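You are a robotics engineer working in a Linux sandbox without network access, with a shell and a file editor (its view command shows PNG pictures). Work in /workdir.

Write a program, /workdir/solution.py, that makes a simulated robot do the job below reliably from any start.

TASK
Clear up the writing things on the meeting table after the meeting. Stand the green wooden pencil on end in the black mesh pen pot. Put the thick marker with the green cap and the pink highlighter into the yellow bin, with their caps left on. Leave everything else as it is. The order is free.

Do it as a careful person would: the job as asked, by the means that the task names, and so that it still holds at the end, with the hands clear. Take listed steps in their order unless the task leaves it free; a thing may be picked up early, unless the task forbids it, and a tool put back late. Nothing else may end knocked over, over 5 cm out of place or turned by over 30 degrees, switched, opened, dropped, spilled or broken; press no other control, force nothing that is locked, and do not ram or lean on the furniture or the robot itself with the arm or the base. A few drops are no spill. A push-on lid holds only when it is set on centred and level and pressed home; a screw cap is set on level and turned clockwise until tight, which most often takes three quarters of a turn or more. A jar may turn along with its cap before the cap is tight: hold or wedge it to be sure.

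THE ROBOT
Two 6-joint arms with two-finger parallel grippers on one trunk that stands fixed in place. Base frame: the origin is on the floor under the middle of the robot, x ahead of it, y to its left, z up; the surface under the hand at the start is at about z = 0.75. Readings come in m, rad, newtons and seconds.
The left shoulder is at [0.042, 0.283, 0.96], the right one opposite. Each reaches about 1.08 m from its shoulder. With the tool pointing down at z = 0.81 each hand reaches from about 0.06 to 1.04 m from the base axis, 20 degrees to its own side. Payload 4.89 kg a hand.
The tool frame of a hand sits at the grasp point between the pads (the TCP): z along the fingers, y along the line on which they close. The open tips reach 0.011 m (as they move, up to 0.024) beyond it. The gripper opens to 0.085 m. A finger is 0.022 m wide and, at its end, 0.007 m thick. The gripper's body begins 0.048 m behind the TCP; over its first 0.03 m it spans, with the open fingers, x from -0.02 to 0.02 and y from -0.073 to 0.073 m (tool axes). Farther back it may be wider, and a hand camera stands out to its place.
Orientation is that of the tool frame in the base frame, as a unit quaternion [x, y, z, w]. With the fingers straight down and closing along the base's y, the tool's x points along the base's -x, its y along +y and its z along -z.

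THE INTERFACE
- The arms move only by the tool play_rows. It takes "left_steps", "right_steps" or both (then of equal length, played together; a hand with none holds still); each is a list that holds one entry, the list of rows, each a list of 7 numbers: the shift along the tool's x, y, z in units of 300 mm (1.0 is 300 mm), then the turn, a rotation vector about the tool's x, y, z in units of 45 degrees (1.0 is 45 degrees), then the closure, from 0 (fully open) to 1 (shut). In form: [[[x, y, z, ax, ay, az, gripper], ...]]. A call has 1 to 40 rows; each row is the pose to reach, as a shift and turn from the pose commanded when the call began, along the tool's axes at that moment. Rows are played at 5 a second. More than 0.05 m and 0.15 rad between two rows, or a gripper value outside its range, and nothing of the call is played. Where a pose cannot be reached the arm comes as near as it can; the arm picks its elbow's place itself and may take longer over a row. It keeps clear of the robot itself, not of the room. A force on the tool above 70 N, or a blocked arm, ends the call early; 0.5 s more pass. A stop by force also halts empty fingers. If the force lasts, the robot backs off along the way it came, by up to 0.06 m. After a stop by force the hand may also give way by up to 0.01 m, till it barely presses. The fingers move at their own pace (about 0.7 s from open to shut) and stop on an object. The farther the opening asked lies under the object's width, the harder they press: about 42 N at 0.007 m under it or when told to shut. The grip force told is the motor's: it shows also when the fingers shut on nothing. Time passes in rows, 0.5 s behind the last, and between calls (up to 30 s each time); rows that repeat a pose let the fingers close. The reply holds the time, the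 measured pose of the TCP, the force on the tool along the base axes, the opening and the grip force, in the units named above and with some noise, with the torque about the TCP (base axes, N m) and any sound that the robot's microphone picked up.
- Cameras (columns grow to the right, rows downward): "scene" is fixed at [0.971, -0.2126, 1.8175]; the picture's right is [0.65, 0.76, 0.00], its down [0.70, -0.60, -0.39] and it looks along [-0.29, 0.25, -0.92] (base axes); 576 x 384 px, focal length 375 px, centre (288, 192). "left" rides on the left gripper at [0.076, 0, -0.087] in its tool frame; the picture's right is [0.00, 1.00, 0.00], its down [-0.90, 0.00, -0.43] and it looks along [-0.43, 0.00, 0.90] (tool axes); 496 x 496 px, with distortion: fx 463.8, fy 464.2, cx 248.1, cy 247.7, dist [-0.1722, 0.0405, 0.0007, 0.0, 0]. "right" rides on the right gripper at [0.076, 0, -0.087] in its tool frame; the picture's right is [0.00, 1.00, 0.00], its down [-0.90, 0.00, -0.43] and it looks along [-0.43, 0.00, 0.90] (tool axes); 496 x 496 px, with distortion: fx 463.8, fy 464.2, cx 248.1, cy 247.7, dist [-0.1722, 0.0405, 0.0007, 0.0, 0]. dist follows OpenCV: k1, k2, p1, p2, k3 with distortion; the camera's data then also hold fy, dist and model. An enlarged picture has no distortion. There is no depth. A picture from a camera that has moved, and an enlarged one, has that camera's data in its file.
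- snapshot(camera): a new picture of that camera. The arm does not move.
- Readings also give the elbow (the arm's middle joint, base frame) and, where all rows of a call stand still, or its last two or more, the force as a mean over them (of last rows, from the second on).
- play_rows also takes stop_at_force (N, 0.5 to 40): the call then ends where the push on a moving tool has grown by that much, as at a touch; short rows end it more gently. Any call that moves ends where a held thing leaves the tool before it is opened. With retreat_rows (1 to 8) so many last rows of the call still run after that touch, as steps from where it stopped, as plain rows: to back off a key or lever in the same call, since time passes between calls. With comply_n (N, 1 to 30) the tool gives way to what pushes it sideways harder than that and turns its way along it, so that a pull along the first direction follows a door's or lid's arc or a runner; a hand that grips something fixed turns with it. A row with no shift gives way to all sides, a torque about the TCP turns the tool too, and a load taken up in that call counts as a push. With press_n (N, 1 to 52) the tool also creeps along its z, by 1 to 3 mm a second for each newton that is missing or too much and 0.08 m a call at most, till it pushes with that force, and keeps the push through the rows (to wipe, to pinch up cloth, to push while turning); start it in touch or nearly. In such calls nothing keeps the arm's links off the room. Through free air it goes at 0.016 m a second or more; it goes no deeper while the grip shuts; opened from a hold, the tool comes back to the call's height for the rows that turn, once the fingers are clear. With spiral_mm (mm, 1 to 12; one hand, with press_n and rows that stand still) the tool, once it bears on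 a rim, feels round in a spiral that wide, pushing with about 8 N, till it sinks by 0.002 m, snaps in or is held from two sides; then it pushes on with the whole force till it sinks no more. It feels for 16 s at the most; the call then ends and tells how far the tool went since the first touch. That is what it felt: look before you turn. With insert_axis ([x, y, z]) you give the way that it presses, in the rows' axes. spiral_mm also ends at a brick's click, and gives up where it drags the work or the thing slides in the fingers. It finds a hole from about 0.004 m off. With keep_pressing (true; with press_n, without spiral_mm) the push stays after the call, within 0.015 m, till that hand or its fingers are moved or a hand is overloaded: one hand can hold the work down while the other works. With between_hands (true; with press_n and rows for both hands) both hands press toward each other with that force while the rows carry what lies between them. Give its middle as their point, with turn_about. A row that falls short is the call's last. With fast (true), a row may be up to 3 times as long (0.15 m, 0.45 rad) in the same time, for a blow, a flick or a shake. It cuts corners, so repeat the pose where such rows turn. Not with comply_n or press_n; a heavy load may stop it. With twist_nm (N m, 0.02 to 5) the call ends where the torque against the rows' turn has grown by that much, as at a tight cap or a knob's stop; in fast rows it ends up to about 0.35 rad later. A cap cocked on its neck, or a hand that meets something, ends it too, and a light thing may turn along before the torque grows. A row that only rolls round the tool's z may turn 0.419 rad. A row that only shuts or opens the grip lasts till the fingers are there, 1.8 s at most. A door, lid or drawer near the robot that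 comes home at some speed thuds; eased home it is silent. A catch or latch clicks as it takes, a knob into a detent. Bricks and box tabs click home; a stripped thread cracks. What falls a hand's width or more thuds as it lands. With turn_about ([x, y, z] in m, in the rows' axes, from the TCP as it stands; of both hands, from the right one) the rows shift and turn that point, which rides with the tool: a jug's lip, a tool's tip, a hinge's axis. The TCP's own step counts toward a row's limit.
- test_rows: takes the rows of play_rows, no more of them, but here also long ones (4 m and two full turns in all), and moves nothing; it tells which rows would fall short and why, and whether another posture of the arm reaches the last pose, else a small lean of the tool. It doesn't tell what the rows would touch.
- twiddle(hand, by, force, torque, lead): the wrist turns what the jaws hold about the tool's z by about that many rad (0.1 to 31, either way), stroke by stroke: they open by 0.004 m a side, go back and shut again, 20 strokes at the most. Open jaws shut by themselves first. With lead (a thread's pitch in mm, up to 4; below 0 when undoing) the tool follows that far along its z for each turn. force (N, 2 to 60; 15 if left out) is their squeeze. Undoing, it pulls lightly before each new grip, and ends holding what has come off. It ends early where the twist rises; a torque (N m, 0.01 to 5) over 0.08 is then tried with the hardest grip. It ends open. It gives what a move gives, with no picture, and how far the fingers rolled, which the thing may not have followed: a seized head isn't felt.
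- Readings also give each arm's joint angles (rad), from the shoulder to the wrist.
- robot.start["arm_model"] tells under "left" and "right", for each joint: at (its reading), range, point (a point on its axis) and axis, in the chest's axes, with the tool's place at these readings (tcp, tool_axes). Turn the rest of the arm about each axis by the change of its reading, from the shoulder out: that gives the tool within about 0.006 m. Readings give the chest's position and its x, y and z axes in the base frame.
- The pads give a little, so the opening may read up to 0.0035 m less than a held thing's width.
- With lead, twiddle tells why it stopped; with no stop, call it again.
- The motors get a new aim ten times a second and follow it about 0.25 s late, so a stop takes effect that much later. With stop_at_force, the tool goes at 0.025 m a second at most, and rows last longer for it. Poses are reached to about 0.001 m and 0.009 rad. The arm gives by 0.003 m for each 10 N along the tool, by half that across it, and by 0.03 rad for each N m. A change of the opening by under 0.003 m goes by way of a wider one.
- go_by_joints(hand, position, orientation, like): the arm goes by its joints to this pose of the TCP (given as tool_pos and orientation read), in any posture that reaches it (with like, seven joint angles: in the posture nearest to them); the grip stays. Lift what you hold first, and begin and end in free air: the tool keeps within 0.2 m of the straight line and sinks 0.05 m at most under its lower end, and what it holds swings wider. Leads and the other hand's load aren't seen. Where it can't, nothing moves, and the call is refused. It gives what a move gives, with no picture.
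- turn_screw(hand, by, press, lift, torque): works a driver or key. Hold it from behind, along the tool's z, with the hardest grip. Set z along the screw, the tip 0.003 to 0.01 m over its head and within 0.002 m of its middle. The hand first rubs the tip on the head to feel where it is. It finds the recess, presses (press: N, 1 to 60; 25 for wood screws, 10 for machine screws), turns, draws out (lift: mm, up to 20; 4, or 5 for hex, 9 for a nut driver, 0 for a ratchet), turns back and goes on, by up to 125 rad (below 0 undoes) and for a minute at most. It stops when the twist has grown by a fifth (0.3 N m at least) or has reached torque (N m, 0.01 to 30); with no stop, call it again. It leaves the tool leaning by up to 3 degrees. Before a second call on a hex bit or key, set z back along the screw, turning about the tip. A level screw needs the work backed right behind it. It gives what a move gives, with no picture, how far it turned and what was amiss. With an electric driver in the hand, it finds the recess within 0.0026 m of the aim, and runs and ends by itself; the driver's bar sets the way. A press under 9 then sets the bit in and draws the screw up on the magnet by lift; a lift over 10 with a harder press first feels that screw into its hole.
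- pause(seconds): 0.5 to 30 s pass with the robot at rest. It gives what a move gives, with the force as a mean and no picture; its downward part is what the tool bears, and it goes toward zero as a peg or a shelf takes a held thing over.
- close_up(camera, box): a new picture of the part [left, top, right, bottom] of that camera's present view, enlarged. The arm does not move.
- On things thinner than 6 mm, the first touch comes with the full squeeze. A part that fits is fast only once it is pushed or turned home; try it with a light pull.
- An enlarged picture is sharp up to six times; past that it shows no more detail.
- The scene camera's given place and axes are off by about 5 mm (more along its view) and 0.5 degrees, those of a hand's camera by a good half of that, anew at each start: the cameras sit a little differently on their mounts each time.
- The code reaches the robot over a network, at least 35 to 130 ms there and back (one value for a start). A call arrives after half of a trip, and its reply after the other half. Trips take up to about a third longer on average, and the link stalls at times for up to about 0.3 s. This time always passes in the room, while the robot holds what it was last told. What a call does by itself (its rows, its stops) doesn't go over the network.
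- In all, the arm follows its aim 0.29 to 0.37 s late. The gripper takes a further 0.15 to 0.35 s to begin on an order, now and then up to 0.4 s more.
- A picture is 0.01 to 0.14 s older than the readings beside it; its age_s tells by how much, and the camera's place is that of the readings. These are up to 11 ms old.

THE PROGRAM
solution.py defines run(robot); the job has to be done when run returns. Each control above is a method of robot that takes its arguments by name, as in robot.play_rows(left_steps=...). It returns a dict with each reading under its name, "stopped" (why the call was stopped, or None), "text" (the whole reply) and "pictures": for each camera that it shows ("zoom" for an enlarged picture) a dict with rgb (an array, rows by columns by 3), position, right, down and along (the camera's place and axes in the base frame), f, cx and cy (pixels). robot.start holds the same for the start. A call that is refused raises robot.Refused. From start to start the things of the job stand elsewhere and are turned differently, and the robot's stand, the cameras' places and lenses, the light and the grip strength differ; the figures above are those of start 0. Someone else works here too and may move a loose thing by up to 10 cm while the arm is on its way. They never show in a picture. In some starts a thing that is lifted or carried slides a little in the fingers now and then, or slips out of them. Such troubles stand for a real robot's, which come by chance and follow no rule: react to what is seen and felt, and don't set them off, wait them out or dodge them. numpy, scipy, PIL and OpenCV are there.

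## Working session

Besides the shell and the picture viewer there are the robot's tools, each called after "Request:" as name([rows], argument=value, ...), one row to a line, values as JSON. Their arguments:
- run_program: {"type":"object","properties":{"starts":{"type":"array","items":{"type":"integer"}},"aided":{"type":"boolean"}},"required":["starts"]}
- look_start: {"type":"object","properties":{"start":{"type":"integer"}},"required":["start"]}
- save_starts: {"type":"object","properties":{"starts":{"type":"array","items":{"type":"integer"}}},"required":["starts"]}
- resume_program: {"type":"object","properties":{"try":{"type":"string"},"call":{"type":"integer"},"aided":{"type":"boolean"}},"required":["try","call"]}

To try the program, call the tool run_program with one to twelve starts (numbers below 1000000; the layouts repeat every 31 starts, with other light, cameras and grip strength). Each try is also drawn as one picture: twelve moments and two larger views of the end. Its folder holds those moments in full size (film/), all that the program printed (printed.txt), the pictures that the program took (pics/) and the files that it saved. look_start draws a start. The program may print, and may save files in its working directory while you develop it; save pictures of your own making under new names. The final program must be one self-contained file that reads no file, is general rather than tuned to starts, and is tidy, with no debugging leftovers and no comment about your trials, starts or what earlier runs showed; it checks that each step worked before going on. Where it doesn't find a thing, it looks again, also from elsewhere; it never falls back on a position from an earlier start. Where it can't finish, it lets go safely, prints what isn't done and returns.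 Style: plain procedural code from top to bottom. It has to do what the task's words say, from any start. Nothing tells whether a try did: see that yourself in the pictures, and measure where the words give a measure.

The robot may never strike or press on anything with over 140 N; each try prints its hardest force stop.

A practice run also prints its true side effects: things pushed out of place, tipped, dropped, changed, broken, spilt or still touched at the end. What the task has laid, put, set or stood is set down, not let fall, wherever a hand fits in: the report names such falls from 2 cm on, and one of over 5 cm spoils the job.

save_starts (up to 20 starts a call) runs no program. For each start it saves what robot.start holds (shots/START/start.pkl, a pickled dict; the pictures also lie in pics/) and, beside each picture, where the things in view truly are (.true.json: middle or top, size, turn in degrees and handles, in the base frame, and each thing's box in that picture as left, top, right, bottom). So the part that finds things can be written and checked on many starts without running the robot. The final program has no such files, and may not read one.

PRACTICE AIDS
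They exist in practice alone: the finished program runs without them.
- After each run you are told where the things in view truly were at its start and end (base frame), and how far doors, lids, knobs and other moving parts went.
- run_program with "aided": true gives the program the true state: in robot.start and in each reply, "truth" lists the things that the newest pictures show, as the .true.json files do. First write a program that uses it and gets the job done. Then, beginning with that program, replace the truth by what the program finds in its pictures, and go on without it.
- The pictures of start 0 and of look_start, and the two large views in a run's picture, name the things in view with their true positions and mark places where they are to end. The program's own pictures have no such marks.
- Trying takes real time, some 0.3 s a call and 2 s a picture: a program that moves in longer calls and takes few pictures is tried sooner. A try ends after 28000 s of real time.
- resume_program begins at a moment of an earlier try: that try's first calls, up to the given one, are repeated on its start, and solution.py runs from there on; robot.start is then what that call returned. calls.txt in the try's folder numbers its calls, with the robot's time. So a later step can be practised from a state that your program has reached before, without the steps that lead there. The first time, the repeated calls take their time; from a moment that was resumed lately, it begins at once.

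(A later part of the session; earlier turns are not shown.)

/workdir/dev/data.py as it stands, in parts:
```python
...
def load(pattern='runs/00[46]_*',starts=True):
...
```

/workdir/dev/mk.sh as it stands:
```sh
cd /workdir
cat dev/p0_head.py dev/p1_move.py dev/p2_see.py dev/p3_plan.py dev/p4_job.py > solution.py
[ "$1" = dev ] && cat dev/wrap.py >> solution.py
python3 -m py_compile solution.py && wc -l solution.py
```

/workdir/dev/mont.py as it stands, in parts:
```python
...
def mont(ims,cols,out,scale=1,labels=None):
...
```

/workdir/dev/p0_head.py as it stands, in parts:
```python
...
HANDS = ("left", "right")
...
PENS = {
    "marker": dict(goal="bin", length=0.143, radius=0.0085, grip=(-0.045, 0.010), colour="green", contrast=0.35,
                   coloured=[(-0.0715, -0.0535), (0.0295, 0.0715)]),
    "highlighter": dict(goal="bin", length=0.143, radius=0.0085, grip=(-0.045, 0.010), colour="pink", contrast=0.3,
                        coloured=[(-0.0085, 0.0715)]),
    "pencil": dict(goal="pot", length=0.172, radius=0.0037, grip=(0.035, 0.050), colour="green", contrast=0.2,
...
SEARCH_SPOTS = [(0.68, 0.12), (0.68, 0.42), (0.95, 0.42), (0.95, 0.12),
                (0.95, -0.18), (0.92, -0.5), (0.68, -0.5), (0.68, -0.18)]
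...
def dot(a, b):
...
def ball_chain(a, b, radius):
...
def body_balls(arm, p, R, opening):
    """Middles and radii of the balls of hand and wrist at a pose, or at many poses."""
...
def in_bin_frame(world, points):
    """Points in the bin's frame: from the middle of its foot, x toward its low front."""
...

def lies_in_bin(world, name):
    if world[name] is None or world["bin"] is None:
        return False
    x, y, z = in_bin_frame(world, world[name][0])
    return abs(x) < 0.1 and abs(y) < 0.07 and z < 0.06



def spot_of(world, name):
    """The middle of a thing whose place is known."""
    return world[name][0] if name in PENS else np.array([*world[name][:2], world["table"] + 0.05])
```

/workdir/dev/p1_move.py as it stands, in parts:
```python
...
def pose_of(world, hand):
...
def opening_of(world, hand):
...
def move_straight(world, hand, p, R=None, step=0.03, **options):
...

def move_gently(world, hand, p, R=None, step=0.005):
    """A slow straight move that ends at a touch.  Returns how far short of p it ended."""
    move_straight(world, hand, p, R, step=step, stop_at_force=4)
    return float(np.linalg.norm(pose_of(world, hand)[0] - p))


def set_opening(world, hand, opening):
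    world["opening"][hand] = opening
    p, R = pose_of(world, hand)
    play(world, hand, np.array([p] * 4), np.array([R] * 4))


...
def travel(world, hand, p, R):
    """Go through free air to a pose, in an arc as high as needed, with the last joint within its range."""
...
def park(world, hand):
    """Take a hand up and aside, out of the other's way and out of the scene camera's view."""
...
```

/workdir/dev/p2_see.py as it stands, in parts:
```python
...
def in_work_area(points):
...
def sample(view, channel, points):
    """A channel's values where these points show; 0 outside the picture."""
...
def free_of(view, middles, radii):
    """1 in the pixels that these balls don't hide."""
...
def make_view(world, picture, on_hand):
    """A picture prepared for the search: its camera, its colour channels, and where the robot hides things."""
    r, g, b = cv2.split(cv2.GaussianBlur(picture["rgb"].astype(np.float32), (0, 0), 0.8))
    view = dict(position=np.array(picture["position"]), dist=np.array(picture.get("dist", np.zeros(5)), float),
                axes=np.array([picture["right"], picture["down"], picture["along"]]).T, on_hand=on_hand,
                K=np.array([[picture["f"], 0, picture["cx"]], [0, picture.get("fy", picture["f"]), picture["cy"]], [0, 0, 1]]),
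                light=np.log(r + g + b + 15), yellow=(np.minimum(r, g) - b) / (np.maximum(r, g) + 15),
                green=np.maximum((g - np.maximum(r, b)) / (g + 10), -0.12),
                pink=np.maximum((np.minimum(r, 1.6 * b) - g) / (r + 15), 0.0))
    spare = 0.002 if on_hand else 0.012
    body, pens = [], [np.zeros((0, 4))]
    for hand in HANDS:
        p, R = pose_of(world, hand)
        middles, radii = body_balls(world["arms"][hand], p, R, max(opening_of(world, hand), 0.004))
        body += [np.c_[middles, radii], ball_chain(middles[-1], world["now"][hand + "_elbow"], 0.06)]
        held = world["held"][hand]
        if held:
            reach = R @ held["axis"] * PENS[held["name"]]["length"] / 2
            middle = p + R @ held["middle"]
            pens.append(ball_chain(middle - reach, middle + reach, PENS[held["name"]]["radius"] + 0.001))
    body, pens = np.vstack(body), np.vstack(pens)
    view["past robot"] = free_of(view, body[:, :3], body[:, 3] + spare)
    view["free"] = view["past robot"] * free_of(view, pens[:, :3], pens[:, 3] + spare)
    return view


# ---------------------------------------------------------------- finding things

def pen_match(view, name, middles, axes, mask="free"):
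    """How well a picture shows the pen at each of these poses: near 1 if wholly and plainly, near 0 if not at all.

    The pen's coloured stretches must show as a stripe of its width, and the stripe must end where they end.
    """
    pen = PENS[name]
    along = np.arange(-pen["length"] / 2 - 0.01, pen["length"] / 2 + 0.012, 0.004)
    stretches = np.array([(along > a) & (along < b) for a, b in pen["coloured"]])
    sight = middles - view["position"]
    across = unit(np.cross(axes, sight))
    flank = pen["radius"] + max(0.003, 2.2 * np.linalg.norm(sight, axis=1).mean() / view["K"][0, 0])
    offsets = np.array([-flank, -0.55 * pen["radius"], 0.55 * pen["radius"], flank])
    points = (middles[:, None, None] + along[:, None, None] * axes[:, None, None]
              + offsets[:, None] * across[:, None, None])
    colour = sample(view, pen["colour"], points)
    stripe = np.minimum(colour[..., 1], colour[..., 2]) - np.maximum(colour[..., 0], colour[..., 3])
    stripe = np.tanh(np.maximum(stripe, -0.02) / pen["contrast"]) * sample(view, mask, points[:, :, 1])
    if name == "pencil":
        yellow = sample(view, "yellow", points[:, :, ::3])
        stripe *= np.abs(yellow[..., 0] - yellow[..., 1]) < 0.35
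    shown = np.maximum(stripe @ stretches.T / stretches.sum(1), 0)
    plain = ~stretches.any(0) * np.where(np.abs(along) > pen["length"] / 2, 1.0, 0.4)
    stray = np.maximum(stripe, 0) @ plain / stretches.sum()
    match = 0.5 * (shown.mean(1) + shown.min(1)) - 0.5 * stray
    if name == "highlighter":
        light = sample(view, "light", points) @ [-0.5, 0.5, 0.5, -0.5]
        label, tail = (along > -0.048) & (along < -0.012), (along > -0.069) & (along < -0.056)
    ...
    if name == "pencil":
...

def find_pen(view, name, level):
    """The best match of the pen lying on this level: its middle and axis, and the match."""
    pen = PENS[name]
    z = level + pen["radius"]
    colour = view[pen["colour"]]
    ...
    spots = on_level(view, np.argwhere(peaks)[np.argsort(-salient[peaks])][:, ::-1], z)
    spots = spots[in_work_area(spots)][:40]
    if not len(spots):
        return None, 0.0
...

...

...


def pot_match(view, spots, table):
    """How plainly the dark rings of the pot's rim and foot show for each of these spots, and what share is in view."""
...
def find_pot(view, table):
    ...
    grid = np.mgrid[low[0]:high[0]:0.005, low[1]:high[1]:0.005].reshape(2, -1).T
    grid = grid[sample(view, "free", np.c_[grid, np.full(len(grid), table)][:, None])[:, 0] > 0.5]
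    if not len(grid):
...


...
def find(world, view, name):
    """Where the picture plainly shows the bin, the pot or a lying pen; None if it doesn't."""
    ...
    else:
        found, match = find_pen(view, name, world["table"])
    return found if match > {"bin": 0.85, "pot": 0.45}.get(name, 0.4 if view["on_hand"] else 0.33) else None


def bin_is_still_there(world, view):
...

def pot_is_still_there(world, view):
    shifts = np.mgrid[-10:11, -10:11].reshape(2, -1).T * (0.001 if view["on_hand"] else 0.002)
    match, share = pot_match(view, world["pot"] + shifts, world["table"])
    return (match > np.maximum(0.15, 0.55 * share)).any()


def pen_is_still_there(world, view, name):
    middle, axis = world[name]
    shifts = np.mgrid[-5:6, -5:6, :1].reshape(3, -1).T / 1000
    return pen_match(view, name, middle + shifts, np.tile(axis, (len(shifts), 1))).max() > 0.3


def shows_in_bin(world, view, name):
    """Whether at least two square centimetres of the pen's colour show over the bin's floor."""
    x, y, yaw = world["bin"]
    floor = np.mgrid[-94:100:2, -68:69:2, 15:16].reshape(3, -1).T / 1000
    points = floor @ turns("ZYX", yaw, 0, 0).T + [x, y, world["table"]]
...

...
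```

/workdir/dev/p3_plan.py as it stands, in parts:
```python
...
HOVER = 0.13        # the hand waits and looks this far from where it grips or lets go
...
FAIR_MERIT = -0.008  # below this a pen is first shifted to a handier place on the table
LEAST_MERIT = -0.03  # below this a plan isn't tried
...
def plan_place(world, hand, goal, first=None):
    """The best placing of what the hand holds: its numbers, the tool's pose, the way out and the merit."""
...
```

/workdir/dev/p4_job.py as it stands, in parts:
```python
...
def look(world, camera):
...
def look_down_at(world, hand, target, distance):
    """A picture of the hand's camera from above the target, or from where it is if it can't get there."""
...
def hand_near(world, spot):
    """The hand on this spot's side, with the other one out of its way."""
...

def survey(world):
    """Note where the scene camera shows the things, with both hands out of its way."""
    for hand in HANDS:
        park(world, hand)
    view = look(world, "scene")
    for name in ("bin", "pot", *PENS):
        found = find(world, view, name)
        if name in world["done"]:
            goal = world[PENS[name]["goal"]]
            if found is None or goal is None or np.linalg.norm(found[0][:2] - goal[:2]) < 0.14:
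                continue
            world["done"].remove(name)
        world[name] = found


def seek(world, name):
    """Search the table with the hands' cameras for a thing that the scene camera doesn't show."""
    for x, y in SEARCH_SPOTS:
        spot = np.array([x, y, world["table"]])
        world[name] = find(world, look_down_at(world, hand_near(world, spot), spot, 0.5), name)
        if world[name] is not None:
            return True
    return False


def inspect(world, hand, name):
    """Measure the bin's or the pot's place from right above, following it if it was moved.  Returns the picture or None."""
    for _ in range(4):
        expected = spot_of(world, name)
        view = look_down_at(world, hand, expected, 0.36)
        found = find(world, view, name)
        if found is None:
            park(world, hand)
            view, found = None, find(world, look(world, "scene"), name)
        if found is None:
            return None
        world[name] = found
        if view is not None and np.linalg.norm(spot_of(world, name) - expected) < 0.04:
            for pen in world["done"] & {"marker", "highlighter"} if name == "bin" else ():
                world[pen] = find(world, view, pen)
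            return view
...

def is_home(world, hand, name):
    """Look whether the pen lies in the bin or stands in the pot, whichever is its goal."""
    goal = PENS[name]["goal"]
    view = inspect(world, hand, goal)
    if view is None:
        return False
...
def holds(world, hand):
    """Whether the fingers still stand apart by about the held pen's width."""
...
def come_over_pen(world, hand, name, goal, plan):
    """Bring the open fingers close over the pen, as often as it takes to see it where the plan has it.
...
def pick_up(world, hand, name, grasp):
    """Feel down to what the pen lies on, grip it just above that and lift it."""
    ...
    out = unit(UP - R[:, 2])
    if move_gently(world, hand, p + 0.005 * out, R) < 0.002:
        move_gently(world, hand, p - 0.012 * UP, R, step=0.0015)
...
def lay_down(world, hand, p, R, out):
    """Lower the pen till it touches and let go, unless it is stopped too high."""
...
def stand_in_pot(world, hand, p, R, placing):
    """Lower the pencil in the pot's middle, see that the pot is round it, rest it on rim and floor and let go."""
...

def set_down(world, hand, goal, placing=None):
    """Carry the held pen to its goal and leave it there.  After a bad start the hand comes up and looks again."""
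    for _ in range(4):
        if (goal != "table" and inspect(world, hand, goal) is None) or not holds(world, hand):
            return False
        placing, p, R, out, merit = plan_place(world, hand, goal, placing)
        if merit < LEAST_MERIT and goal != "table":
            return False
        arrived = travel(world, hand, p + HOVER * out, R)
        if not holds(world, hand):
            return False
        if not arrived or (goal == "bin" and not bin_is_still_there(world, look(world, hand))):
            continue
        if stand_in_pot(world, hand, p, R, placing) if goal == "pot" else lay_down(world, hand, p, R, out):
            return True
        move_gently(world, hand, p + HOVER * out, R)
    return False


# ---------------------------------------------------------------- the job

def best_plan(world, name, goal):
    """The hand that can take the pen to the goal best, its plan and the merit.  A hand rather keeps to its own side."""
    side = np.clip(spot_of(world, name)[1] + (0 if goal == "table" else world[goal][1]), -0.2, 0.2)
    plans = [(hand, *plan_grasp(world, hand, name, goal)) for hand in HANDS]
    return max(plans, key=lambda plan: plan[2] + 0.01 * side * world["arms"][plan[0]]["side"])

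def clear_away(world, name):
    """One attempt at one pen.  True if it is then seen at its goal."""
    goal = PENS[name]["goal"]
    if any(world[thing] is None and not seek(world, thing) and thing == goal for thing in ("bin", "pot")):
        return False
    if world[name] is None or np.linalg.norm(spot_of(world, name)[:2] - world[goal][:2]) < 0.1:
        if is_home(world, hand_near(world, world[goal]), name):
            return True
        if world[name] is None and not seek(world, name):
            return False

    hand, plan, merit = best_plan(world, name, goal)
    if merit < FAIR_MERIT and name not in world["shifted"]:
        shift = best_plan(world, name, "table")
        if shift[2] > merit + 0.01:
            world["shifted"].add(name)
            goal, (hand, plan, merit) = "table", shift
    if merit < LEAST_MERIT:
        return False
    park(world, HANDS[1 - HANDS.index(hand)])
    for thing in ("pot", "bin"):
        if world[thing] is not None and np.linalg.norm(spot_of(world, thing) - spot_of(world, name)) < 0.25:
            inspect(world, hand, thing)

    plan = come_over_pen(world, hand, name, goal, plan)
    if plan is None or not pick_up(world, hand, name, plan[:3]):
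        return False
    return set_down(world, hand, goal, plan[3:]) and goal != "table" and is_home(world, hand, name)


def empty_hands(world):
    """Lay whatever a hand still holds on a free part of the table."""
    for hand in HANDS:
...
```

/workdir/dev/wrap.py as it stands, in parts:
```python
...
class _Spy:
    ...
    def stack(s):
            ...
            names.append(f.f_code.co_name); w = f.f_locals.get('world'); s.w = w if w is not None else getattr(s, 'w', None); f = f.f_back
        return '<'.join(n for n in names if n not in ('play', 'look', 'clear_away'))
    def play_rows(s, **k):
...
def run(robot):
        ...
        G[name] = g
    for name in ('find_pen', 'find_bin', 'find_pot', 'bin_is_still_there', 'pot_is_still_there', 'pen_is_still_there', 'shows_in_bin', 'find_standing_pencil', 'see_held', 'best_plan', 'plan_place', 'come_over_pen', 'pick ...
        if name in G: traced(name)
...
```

```bash
cd /workdir && grep -n -A22 'pick_up right pencil = True' runs/008_start34/log.txt | head -40 | cut -c1-330; echo; grep -A60 'pick_up right pencil = True' runs/008_start31/log.txt | head -70 | cut -c1-300
```

```text
223:   > pick_up right pencil = True
224-136 t 382.3 r travel<look_down_at<inspect<set_down<g<g 14 [0.8104, -0.067, 1.056] F [-0.1, 0.1, -0.5] o 0.0084 
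225-137 SNAP right look_down_at<inspect<set_down<g<g
226-      INHAND pencil along 3.0 off [ 0.  -0.8  0.1] tilt 44 model 44
227-   > find_pot = ([0.892, 0.031], 0.1998)
228-138 t 387.6 r travel<park<inspect<set_down<g<g 21 [0.5091, -0.4206, 1.1606] F [-0.9, -0.1, 0.0] o 0.0084 
229-139 SNAP scene inspect<set_down<g<g
230-      INHAND pencil along 2.7 off [-0.2 -0.4 -0.3] tilt 59 model 59
231-   > find_pot = ([0.809, -0.049], 0.6593)
232-140 t 394.2 r travel<look_down_at<inspect<set_down<g<g 18 [0.7917, -0.0585, 1.0562] F [-0.3, -0.1, -0.3] o 0.0084 
233-141 SNAP right look_down_at<inspect<set_down<g<g
234-      INHAND pencil along 2.9 off [-0.1 -0.6 -0.2] tilt 53 model 53
235-   > find_pot = ([0.869, -0.056], 0.1967)
236-142 t 399.1 r travel<park<inspect<set_down<g<g 18 [0.5127, -0.4207, 1.1609] F [0.1, 0.0, 0.2] o 0.0084 
237-143 SNAP scene inspect<set_down<g<g
238-      INHAND pencil along 2.2 off [-0.2 -0.3 -0.4] tilt 58 model 59
239-   > find_pot = ([0.809, -0.049], 0.6535)
240-144 t 405.2 r travel<look_down_at<inspect<set_down<g<g 18 [0.7925, -0.0617, 1.0557] F [0.1, 0.1, -0.4] o 0.0084 
241-145 SNAP right look_down_at<inspect<set_down<g<g
242-      INHAND pencil along 2.3 off [-0.1 -0.8 -0.1] tilt 52 model 52
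243-   > find_pot = ([0.867, 0.094], 0.1957)
244-146 t 409.9 r travel<park<inspect<set_down<g<g 18 [0.5108, -0.4207, 1.1608] F [0.7, 0.0, 0.1] o 0.0084 
245-147 SNAP scene inspect<set_down<g<g
--
288:   > pick_up right pencil = True
289-170 t 494.1 r travel<look_down_at<inspect<set_down<g<g 12 [0.7908, -0.0361, 1.0547] F [-0.1, -0.2, 1.0] o 0.0081 
290-171 SNAP right look_down_at<inspect<set_down<g<g
291-      INHAND pencil along 3.0 off [ 0.2 -0.3  0.4] tilt 48 model 48
292-   > find_pot = ([0.865, -0.059], 0.2652)
293-172 t 499.6 r travel<park<inspect<set_down<g<g 22 [0.51, -0.4178, 1.1597] F [-0.9, 0.0, 0.3] o 0.0081 
294-173 SNAP scene inspect<set_down<g<g
295-      INHAND pencil along 3.7 off [-0.2 -0.6 -0.4] tilt 59 model 59
296-   > find_pot = ([0.809, -0.049], 0.6576)
297-174 t 506.0 r travel<look_down_at<inspect<set_down<g<g 18 [0.7909, -0.0618, 1.0541] F [-0.1, 0.3, -0.3] o 0.0081 
298-175 SNAP right look_down_at<inspect<set_down<g<g
299-      INHAND pencil along 3.2 off [-0.  -0.2 -0. ] tilt 52 model 52
300-   > find_pot = ([0.796, -0.043], 0.2420)
301-176 t 510.6 r travel<park<inspect<set_down<g<g 18 [0.5125, -0.4205, 1.1615] F [-0.5, -0.6, 0.1] o 0.0081 
302-177 SNAP scene inspect<set_down<g<g
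303-      INHAND pencil along 3.8 off [ 0.2 -0.1  0.3] tilt 59 model 59

   > pick_up right pencil = True
109 t 341.9 r travel<look_down_at<inspect<set_down<g<g 16 [0.7047, -0.2422, 1.0539] F [0.1, -1.7, -0.1] o 0.0083 
110 SNAP right look_down_at<inspect<set_down<g<g
      INHAND pencil along 6.7 off [-0.3  0.4 -0.5] tilt 43 model 43
   > find_pot = ([0.489, -0.328], 0.2283)
111 t 347.6 r travel<park<inspect<set_down<g<g 24 [0.5104, -0.4199, 1.1596] F [-0.1, 0.5, 0.9] o 0.0083 
112 SNAP scene inspect<set_down<g<g
      INHAND pencil along 6.7 off [-0.1 -0.1 -0.2] tilt 59 model 59
   > find_pot = ([0.707, -0.214], 0.8314)
113 t 352.4 r travel<look_down_at<inspect<set_down<g<g 12 [0.726, -0.2085, 1.0551] F [-0.3, -0.2, -0.9] o 0.0083 
114 SNAP right look_down_at<inspect<set_down<g<g
      INHAND pencil along 6.9 off [-0.1 -0.  -0.1] tilt 44 model 44
   > find_pot = ([0.708, -0.223], 0.6611)
   > plan_place right pot = ([2.046, 0.14, 0.002], [0.71, -0.227, 0.889], [[-0.292, 0.888, -0.355], [0.562, 0.459, 0.688], [0.774, 0.002, -0.634]], [0.0, 0.0, 1.0], 0.0163)
115 t 357.8 r travel<set_down<g<g 20 [0.7097, -0.23, 1.02] F [0.8, -0.2, 0.9] o 0.0083 
116 t 363.3 r move_straight<move_gently<stand_in_pot<set_down<g<g 24 [0.7109, -0.2276, 0.9007] F [0.4, 0.4, 1.1] o 0.0083 
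117 SNAP right stand_in_pot<set_down<g<g
      INHAND pencil along 6.3 off [0.1 0.1 0.2] tilt 8 model 8
   > pot_is_still_there = True
118 t 364.9 r move_straight<move_gently<stand_in_pot<set_down<g<g 4 [0.6993, -0.2105, 0.898] F [0.0, 0.3, -0.5] o 0.0083 
119 t 367.5 r move_straight<move_gently<stand_in_pot<set_down<g<g 11 [0.7018, -0.2105, 0.8831] F [-1.0, 0.9, 1.4] o 0.0083 stopped in row 10 (right hand): the force on the tool changed by as much as was asked; the commanded pose now 
120 t 369.4 r set_opening<let_go<stand_in_pot<set_down<g<g 4 [0.7018, -0.2105, 0.8831] F [0.1, 1.0, 0.0] o 0.0168 
121 t 375.5 r move_straight<move_gently<let_go<stand_in_pot<set_down<g<g 27 [0.7472, -0.2993, 0.965] F [0.2, 0.4, -0.5] o 0.0168 
   > set_down right pot = True
122 t 378.8 r travel<look_down_at<inspect<is_home<g<g 12 [0.7246, -0.235, 1.055] F [0.2, -0.5, 0.7] o 0.0852 
123 SNAP right look_down_at<inspect<is_home<g<g
   > find_pot = ([0.707, -0.223], 0.8671)
124 t 380.9 r travel<look_down_at<is_home<g<g 4 [0.6705, -0.2954, 1.1133] F [0.0, 0.1, -0.5] o 0.0852 
125 SNAP right look_down_at<is_home<g<g
126 t 383.2 r travel<look_down_at<is_home<g<g 7 [0.7676, -0.1682, 1.1165] F [0.4, 0.4, 1.2] o 0.0852 
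127 SNAP right look_down_at<is_home<g<g
   > find_standing_pencil = ([0.693, -0.196, 0.839], [-0.069, 0.157, 0.985])
   > is_home right pencil = True
   > clear_away pencil = True
128 t 387.5 r travel<park<survey 14 [0.5092, -0.421, 1.1594] F [0.2, 0.5, -0.5] o 0.0852 
129 SNAP scene survey
   > find_bin = ([0.953, 0.078, 5.531], 0.8593)
   > find_pot = ([0.706, -0.215], 0.8258)
   > find_pen marker = (([0.948, 0.085, 0.758], [-0.039, 0.999, 0.0]), 0.6230)
   > find_pen highlighter = (([0.968, 0.076, 0.758], [1.0, 0.017, 0.0]), 0.7817)
   > find_pen pencil = (([0.95, 0.078, 0.754], [0.042, -0.999, 0.0]), 0.5035)
   > best_plan pencil pot = (left, [-0.04, 0.395, -1.0, -1.132, 0.14, -0.005], -0.0211)
   > best_plan pencil table = (left, [0.036, -0.55, 1.0, 0.68, -0.0, -2.061], -0.0006)
130 t 409.7 l travel<look_down_at<inspect<g 21 [0.921, 0.1119, 1.0529] F [0.3, 0.2, 0.1] o 0.0853 
131 SNAP left look_down_at<inspect<g
   > find_bin = ([0.948, 0.078, 2.406], 1.0000)
   > find_pen marker = (([0.943, 0.079, 0.758], [-0.076, 0.997, 0.0]), 0.7903)
   > find_pen highlighter = (([0.964, 0.068, 0.758], [0.998, 0.057, 0.0]), 0.8649)
132 t 412.3 l travel<come_over_pen<g<g 6 [0.9499, 0.0862, 0.9026] F [0.2, 0.1, -0.4] o 0.0853 
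133 SNAP left come_over_pen<g<g
   > find_pen pencil = (([0.929, 0.139, 0.754], [-0.539, -0.842, 0.0]), 0.0376)
   > come_over_pen left pencil table = None
   > clear_away pencil = False
134 t 417.9 l travel<park<survey 23 [0.5112, 0.4192, 1.1587] F [0.3, -0.3, 0.9] o 0.0853 
135 SNAP scene survey
   > find_bin = ([0.953, 0.077, 5.534], 0.8519)
   > find_pot = ([0.706, -0.214], 0.8281)
   > find_pen marker = (([0.948, 0.085, 0.758], [-0.038, 0.999, 0.0]), 0.6185)
   > find_pen highlighter = (([0.968, 0.075, 0.758], [1.0, 0.02, 0.0]), 0.7780)
   > find_pen pencil = (([0.95, 0.078, 0.754], [0.042, -0.999, 0.0]), 0.4988)
   > best_plan pencil pot = (left, [-0.042, 0.373, -1.0, 0.303, 0.14, -0.132], -0.0211)
```

```bash
cd /workdir && ls runs/008_start34/pics | head -30; python3 dev/mont.py dev/m1.png 3 1 runs/008_start31/pics/003_scene.png runs/008_start31/pics/008_left.png runs/008_start31/pics/040_left.png runs/008_start31/pics/069_left.png $(ls runs/008_start34/pics/*left.png | sed -n '3,4p')
```

```text
000_left.json
000_left.png
000_right.json
000_right.png
000_scene.json
000_scene.png
003_scene.json
003_scene.png
006_left.json
006_left.png
010_left.json
010_left.png
014_left.json
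014_left.png
018_left.json
018_left.png
022_left.json
022_left.png
026_left.json
026_left.png
030_left.json
030_left.png
034_left.json
034_left.png
038_left.json
038_left.png
042_left.json
042_left.png
046_scene.json
046_scene.png[ WARN:0@0.023] global loadsave.cpp:275 findDecoder imread_('runs/008_start31/pics/008_left.png'): can't open/read file: check file path/integrity
[ WARN:0@0.023] global loadsave.cpp:275 findDecoder imread_('runs/008_start31/pics/040_left.png'): can't open/read file: check file path/integrity
[ WARN:0@0.023] global loadsave.cpp:275 findDecoder imread_('runs/008_start31/pics/069_left.png'): can't open/read file: check file path/integrity
Traceback (most recent call last):
  File "/workdir/dev/mont.py", line 14, in <module>
    mont([cv2.imread(f) for f in sys.argv[4:]],cols,out,sc,[f.replace('pics/','')[-28:] for f in sys.argv[4:]])
    ~~~~^^^^^^^^^^^^^^^^^^^^^^^^^^^^^^^^^^^^^^^^^^^^^^^^^^^^^^^^^^^^^^^^^^^^^^^^^^^^^^^^^^^^^^^^^^^^^^^^^^^^^^^
  File "/workdir/dev/mont.py", line 3, in mont
    h=max(i.shape[0] for i in ims);w=max(i.shape[1] for i in ims)
  File "/workdir/dev/mont.py", line 3, in <genexpr>
    h=max(i.shape[0] for i in ims);w=max(i.shape[1] for i in ims)
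          ^^^^^^^
AttributeError: 'NoneType' object has no attribute 'shape'
```

View /workdir/dev/m1.png

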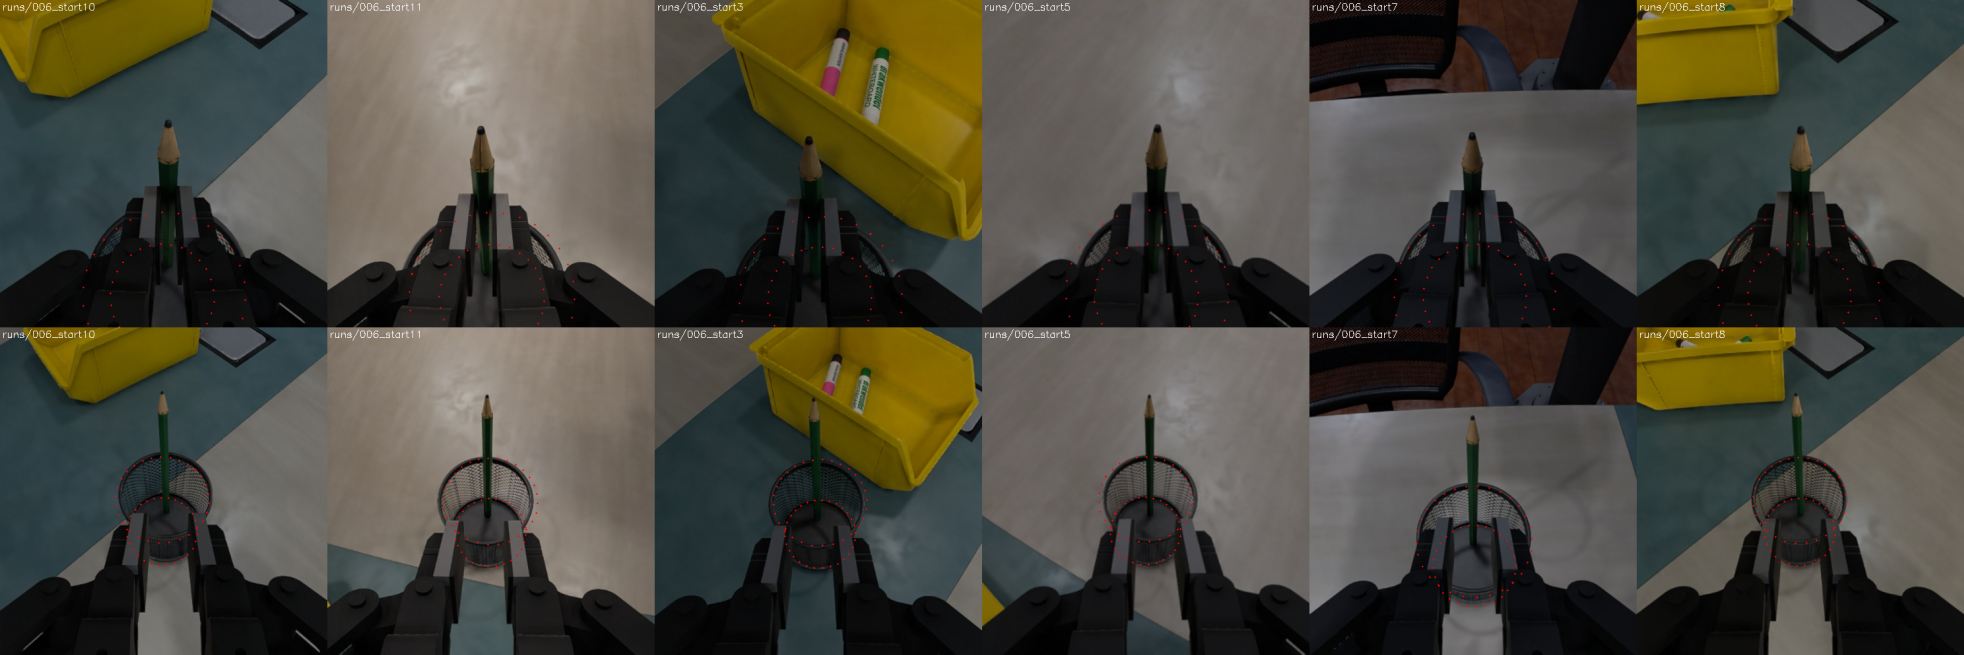

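```bash
cd /workdir && cat > dev/sh.py <<'E'
# usage: sh.py cols scale run:n,n run:n ...
import sys,pickle; sys.path.insert(0,'dev')
from mont import mont
ims=[];lab=[]
for a in sys.argv[3:]:
    run,ns=a.split(':'); L={e['n']:e for e in pickle.load(open(f'runs/{run}/log.pkl','rb'))}
    for n in ns.split(','):
        e=L[int(n)]; ims.append(e['pic']['rgb'][...,::-1].copy()); lab.append(f"{run} {n} {e['tag'][:28]}")
mont(ims,int(sys.argv[1]),'dev/m1.png',float(sys.argv[2]),lab)
E
grep SNAP runs/008_start34/log.txt | head -4; python3 dev/sh.py 4 0.8 008_start31:3,8,40,69,110,117 008_start34:10,137
```

```text
3 SNAP scene survey
5 SNAP left come_over_pen<g<g
8 SNAP left come_over_pen<g<g
11 SNAP left come_over_pen<g<gTraceback (most recent call last):
  File "/workdir/dev/sh.py", line 8, in <module>
    e=L[int(n)]; ims.append(e['pic']['rgb'][...,::-1].copy()); lab.append(f"{run} {n} {e['tag'][:28]}")
      ~^^^^^^^^
KeyError: 10
```

View /workdir/dev/m1.png

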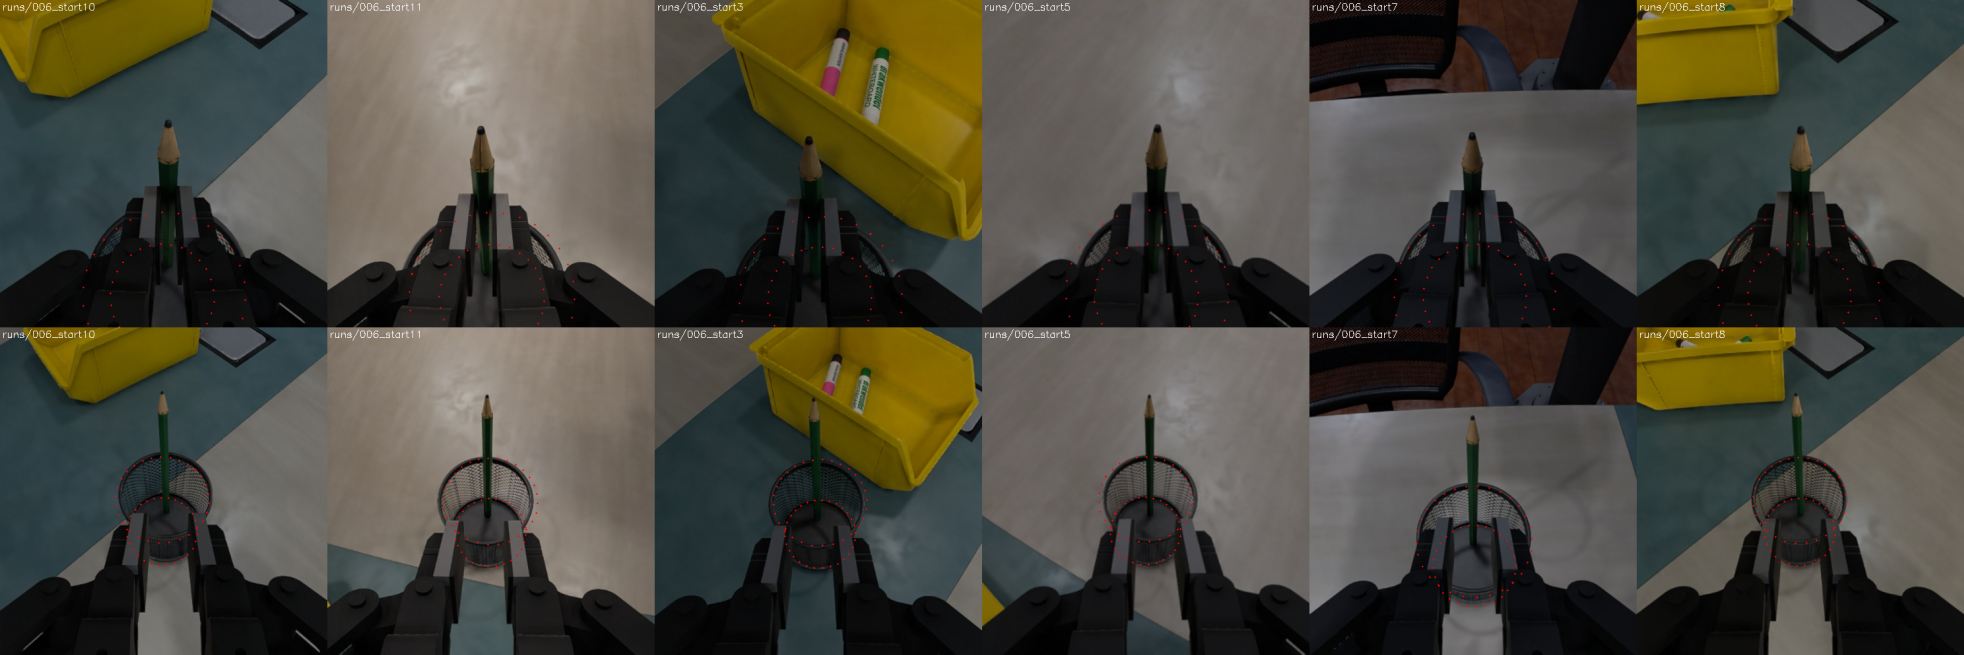

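```bash
cd /workdir && python3 dev/sh.py 4 0.75 008_start31:3,8,40,69,110,117 008_start34:8,137 && echo ok
```

```text
ok
```

View /workdir/dev/m1.png

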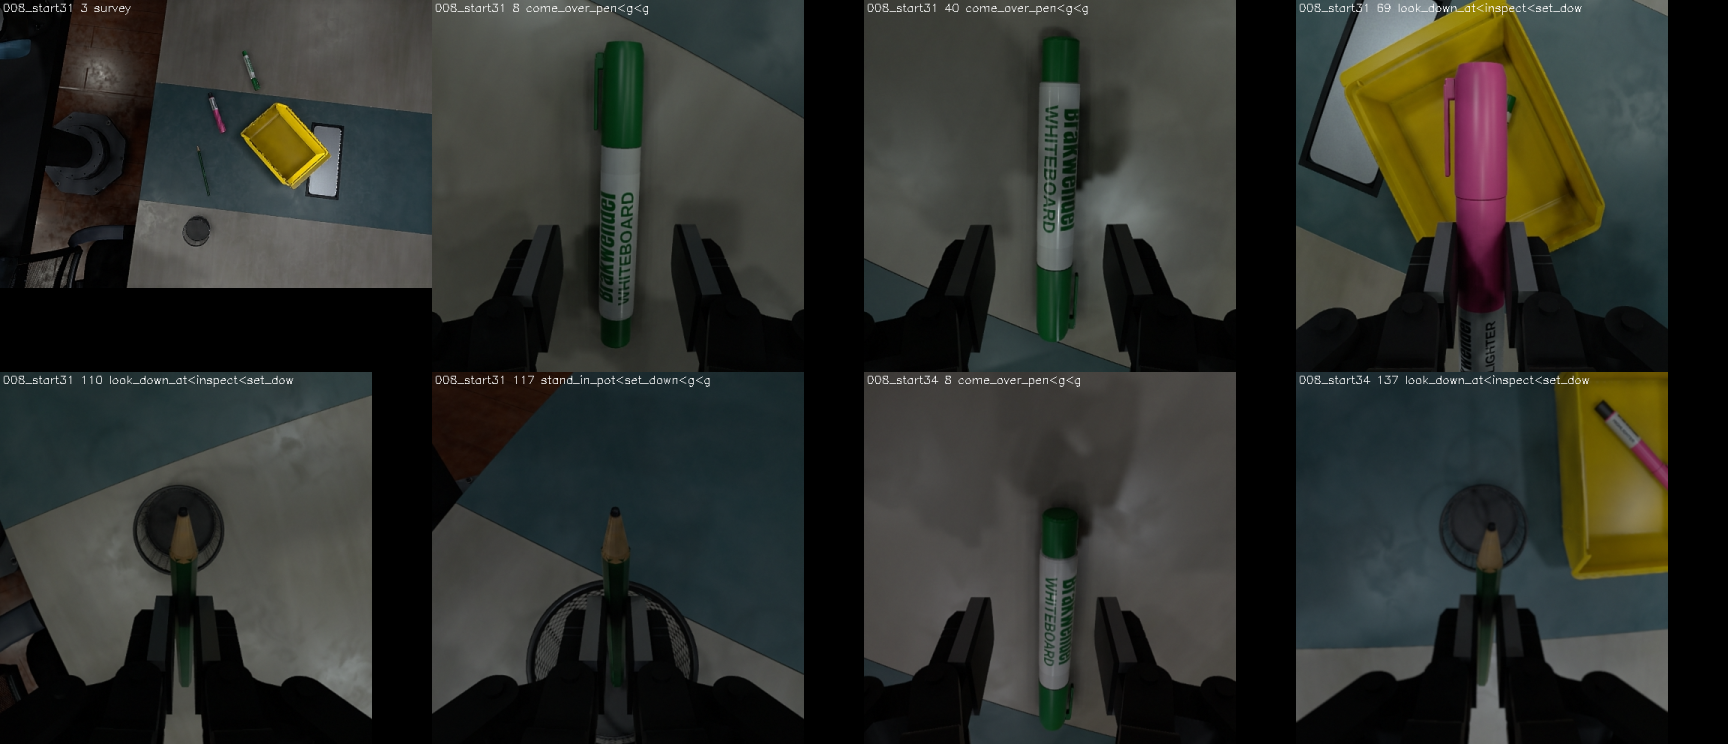

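```bash
cd /workdir && python3 - <<'E'
def sub(f,old,new):
    s=open(f).read(); assert s.count(old)==1,(f,old,s.count(old)); open(f,'w').write(s.replace(old,new))
def between(f,a,b,new):
    s=open(f).read(); i=s.index(a); j=s.index(b,i) if b else len(s); open(f,'w').write(s[:i]+new+s[j:])
between('dev/p0_head.py','def lies_in_bin','def spot_of','''def within_bin(world, points):
    if world["bin"] is None:
        return np.zeros(len(points), bool)
    return (np.abs(in_bin_frame(world, points)[:, :2]) < [0.12, 0.08]).all(1)


''')
between('dev/p1_move.py','def move_gently','def set_opening','''def move_gently(world, hand, p, R=None, step=0.005):
    """A slow straight move that ends at a touch.  Returns how far short of p it was stopped; 0 if it wasn't."""
    if move_straight(world, hand, p, R, step=step, stop_at_force=4):
        return 0.0
    return float(np.linalg.norm(pose_of(world, hand)[0] - p))


''')
f='dev/p2_see.py'
between(f,'    spare = 0.002 if on_hand','\n\n# ---------------------------------------------------------------- finding','''    balls = []
    for hand in HANDS:
        p, R = pose_of(world, hand)
        middles, radii = body_balls(world["arms"][hand], p, R, max(opening_of(world, hand), 0.004))
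        balls += [np.c_[middles, radii], ball_chain(middles[-1], world["now"][hand + "_elbow"], 0.06)]
        held = world["held"][hand]
        if held:
            middle, reach = p + R @ held["middle"], R @ held["axis"] * PENS[held["name"]]["length"] / 2
            balls.append(ball_chain(middle - reach, middle + reach, PENS[held["name"]]["radius"] + 0.001))
    balls = np.vstack(balls)
    view["free"] = free_of(view, balls[:, :3], balls[:, 3] + (0.002 if on_hand else 0.012))
    return view
''')
sub(f,'''def pen_match(view, name, middles, axes, mask="free"):
    """How well a picture shows the pen at each of these poses: near 1 if wholly and plainly, near 0 if not at all.

    The pen's coloured stretches must show as a stripe of its width, and the stripe must end where they end.
''','''def pen_match(view, name, middles, axes, partly=False):
    """How well a picture shows the pen at each of these poses: near 1 if wholly and plainly, near 0 if not at all.

    The pen's coloured stretches must show as a stripe of its width, and the stripe must end where they end.
    With partly, it is enough that they show as far as the picture reaches.
''')
sub(f,'''    stripe = np.tanh(np.maximum(stripe, -0.02) / pen["contrast"]) * sample(view, mask, points[:, :, 1])
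''','''    stripe = np.tanh(np.maximum(stripe, -0.02) / pen["contrast"])
    if partly:
        pictured = (sample(view, "light", points[:, :, 1]) > 0) & stretches.any(0)
        return dot(stripe, pictured) / np.maximum(pictured.sum(1), 3)
    stripe *= sample(view, "free", points[:, :, 1])
''')
sub(f,'''def find_pen(view, name, level):
    """The best match of the pen lying on this level: its middle and axis, and the match."""
    pen = PENS[name]
    z = level + pen["radius"]''','''def find_pen(world, view, name):
    """The best match of the lying pen: its middle and axis, and the match."""
    pen = PENS[name]
    z = world["table"] + pen["radius"]''')
sub(f,'''    spots = spots[in_work_area(spots)][:40]
''','''    if name == "pencil" and not view["on_hand"]:
        spots = spots[~within_bin(world, spots)]  # from afar, the marker in the bin looks much like the pencil
    spots = spots[in_work_area(spots)][:40]
''')
sub(f,'''grid = grid[sample(view, "free", np.c_[grid, np.full(len(grid), table)][:, None])[:, 0] > 0.5]''','''grid = grid[sample(view, "light", np.c_[grid, np.full(len(grid), table)][:, None])[:, 0] > 0]''')
sub(f,'find_pen(view, name, world["table"])','find_pen(world, view, name)')
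sub(f,'{"bin": 0.85, "pot": 0.45}.get(name, 0.4 if view["on_hand"] else 0.33)','{"bin": 0.7, "pot": 0.4}.get(name, 0.4 if view["on_hand"] else 0.33)')
between(f,'def pot_is_still_there','def shows_in_bin','''def pot_is_still_there(world, view):
    """True or False as the picture shows it; None if too much of the pot's place is hidden to tell."""
    shifts = np.mgrid[-10:11, -10:11].reshape(2, -1).T * (0.001 if view["on_hand"] else 0.002)
    match, share = pot_match(view, world["pot"] + shifts, world["table"])
    if (match > np.maximum(0.15, 0.55 * share)).any():
        return True
    return False if share.mean() > 0.5 else None


def pen_is_still_there(world, view, name):
    middle, axis = world[name]
    shifts = np.mgrid[-5:6, -5:6, :1].reshape(3, -1).T / 1000
    return pen_match(view, name, middle + shifts, np.tile(axis, (len(shifts), 1)), partly=True).max() > 0.4


''')
f='dev/p4_job.py'
between(f,'def survey','def is_home','''def survey(world):
    """Note where the scene camera shows the things, with both hands out of its way.

    A pen that was put away stays as it was noted, unless it shows lying somewhere else.
    """
    for hand in HANDS:
        park(world, hand)
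    view = look(world, "scene")
    for name in ("bin", "pot", *PENS):
        found = find(world, view, name)
        if name in world["done"]:
            goal = world[PENS[name]["goal"]]
            if found is None or goal is None or np.linalg.norm(found[0][:2] - goal[:2]) < 0.14:
                continue
            world["done"].remove(name)
        world[name] = found


def inspect(world, name, hand=None):
    """Measure a thing's place from right above, following it if it was moved.  Returns the picture, or None."""
    for _ in range(3):
        if world[name] is None:
            return None
        expected = spot_of(world, name)
        looker = hand or hand_near(world, expected)
        view = look_down_at(world, looker, expected, 0.36)
        world[name] = find(world, view, name)
        if world[name] is None:
            park(world, looker)
            world[name] = find(world, look(world, "scene"), name)
        elif np.linalg.norm(spot_of(world, name) - expected) < 0.04:
            return view
    world[name] = None
    return None


def seek(world, name):
    """Search the table with the hands' cameras for a thing that the scene camera doesn't show."""
    for x, y in SEARCH_SPOTS:
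        spot = np.array([x, y, world["table"]])
        world[name] = find(world, look_down_at(world, hand_near(world, spot), spot, 0.5), name)
        if inspect(world, name):
            return True
    return False


''')
sub(f,'    view = inspect(world, hand, goal)\n','    view = inspect(world, goal, hand)\n')
sub(f,'''    if move_gently(world, hand, p + 0.005 * out, R) < 0.002:''','''    if not move_gently(world, hand, p + 0.005 * out, R):''')
between(f,'def set_down','# ---------------------------------------------------------------- the job','''def set_down(world, hand, goal, placing=None):
    """Carry the held pen to its goal and leave it there.  Where that fails, the hand comes up and measures the goal anew."""
    for attempt in range(4):
        if attempt and goal != "table" and not inspect(world, goal, hand):
            return False
        if not holds(world, hand):
            return False
        placing, p, R, out, merit = plan_place(world, hand, goal, placing)
        if merit < LEAST_MERIT and goal != "table":
            return False
        arrived = travel(world, hand, p + HOVER * out, R)
        if not holds(world, hand):
            return False
        if (not arrived or (goal == "bin" and not bin_is_still_there(world, look(world, hand)))
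                or (goal == "pot" and not attempt and pot_is_still_there(world, look(world, "scene")) is False)):
            continue
        if stand_in_pot(world, hand, p, R, placing) if goal == "pot" else lay_down(world, hand, p, R, out):
            return True
        move_gently(world, hand, p + HOVER * out, R)
        if not holds(world, hand):
            return False
    return False


''')
between(f,'def clear_away','def empty_hands','''def clear_away(world, name):
    """One attempt at one pen.  True if it is then seen at its goal."""
    goal = PENS[name]["goal"]
    if not (inspect(world, goal) or seek(world, goal)):
        return False
    if not inspect(world, name) or np.linalg.norm(spot_of(world, name)[:2] - world[goal][:2]) < 0.1:
        if is_home(world, hand_near(world, world[goal]), name):
            return True
        if world[goal] is None or (world[name] is None and not seek(world, name)):
            return False
    other = "pot" if goal == "bin" else "bin"
    if world[other] is None:
        seek(world, other)
    elif min(np.linalg.norm(spot_of(world, other) - spot_of(world, thing)) for thing in (name, goal)) < 0.25:
        inspect(world, other)

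    hand, plan, merit = best_plan(world, name, goal)
    if merit < FAIR_MERIT and name not in world["shifted"]:
        shift = best_plan(world, name, "table")
        if shift[2] > merit + 0.01:
            world["shifted"].add(name)
            goal, (hand, plan, merit) = "table", shift
    if merit < LEAST_MERIT:
        return False
    park(world, HANDS[1 - HANDS.index(hand)])
    plan = come_over_pen(world, hand, name, goal, plan)
    if plan is None or not pick_up(world, hand, name, plan[:3]):
        return False
    return set_down(world, hand, goal, plan[3:]) and goal != "table" and is_home(world, hand, name)


''')
sub('dev/wrap.py',"if n not in ('play', 'look', 'clear_away')","if n not in ('play', 'look', 'clear_away', 'g', 'move_straight', 'look_down_at')")
sub('dev/wrap.py',"'is_home', 'seek',","'is_home', 'seek', 'inspect',")
E
bash dev/mk.sh dev
```

```text
1107 solution.py
```

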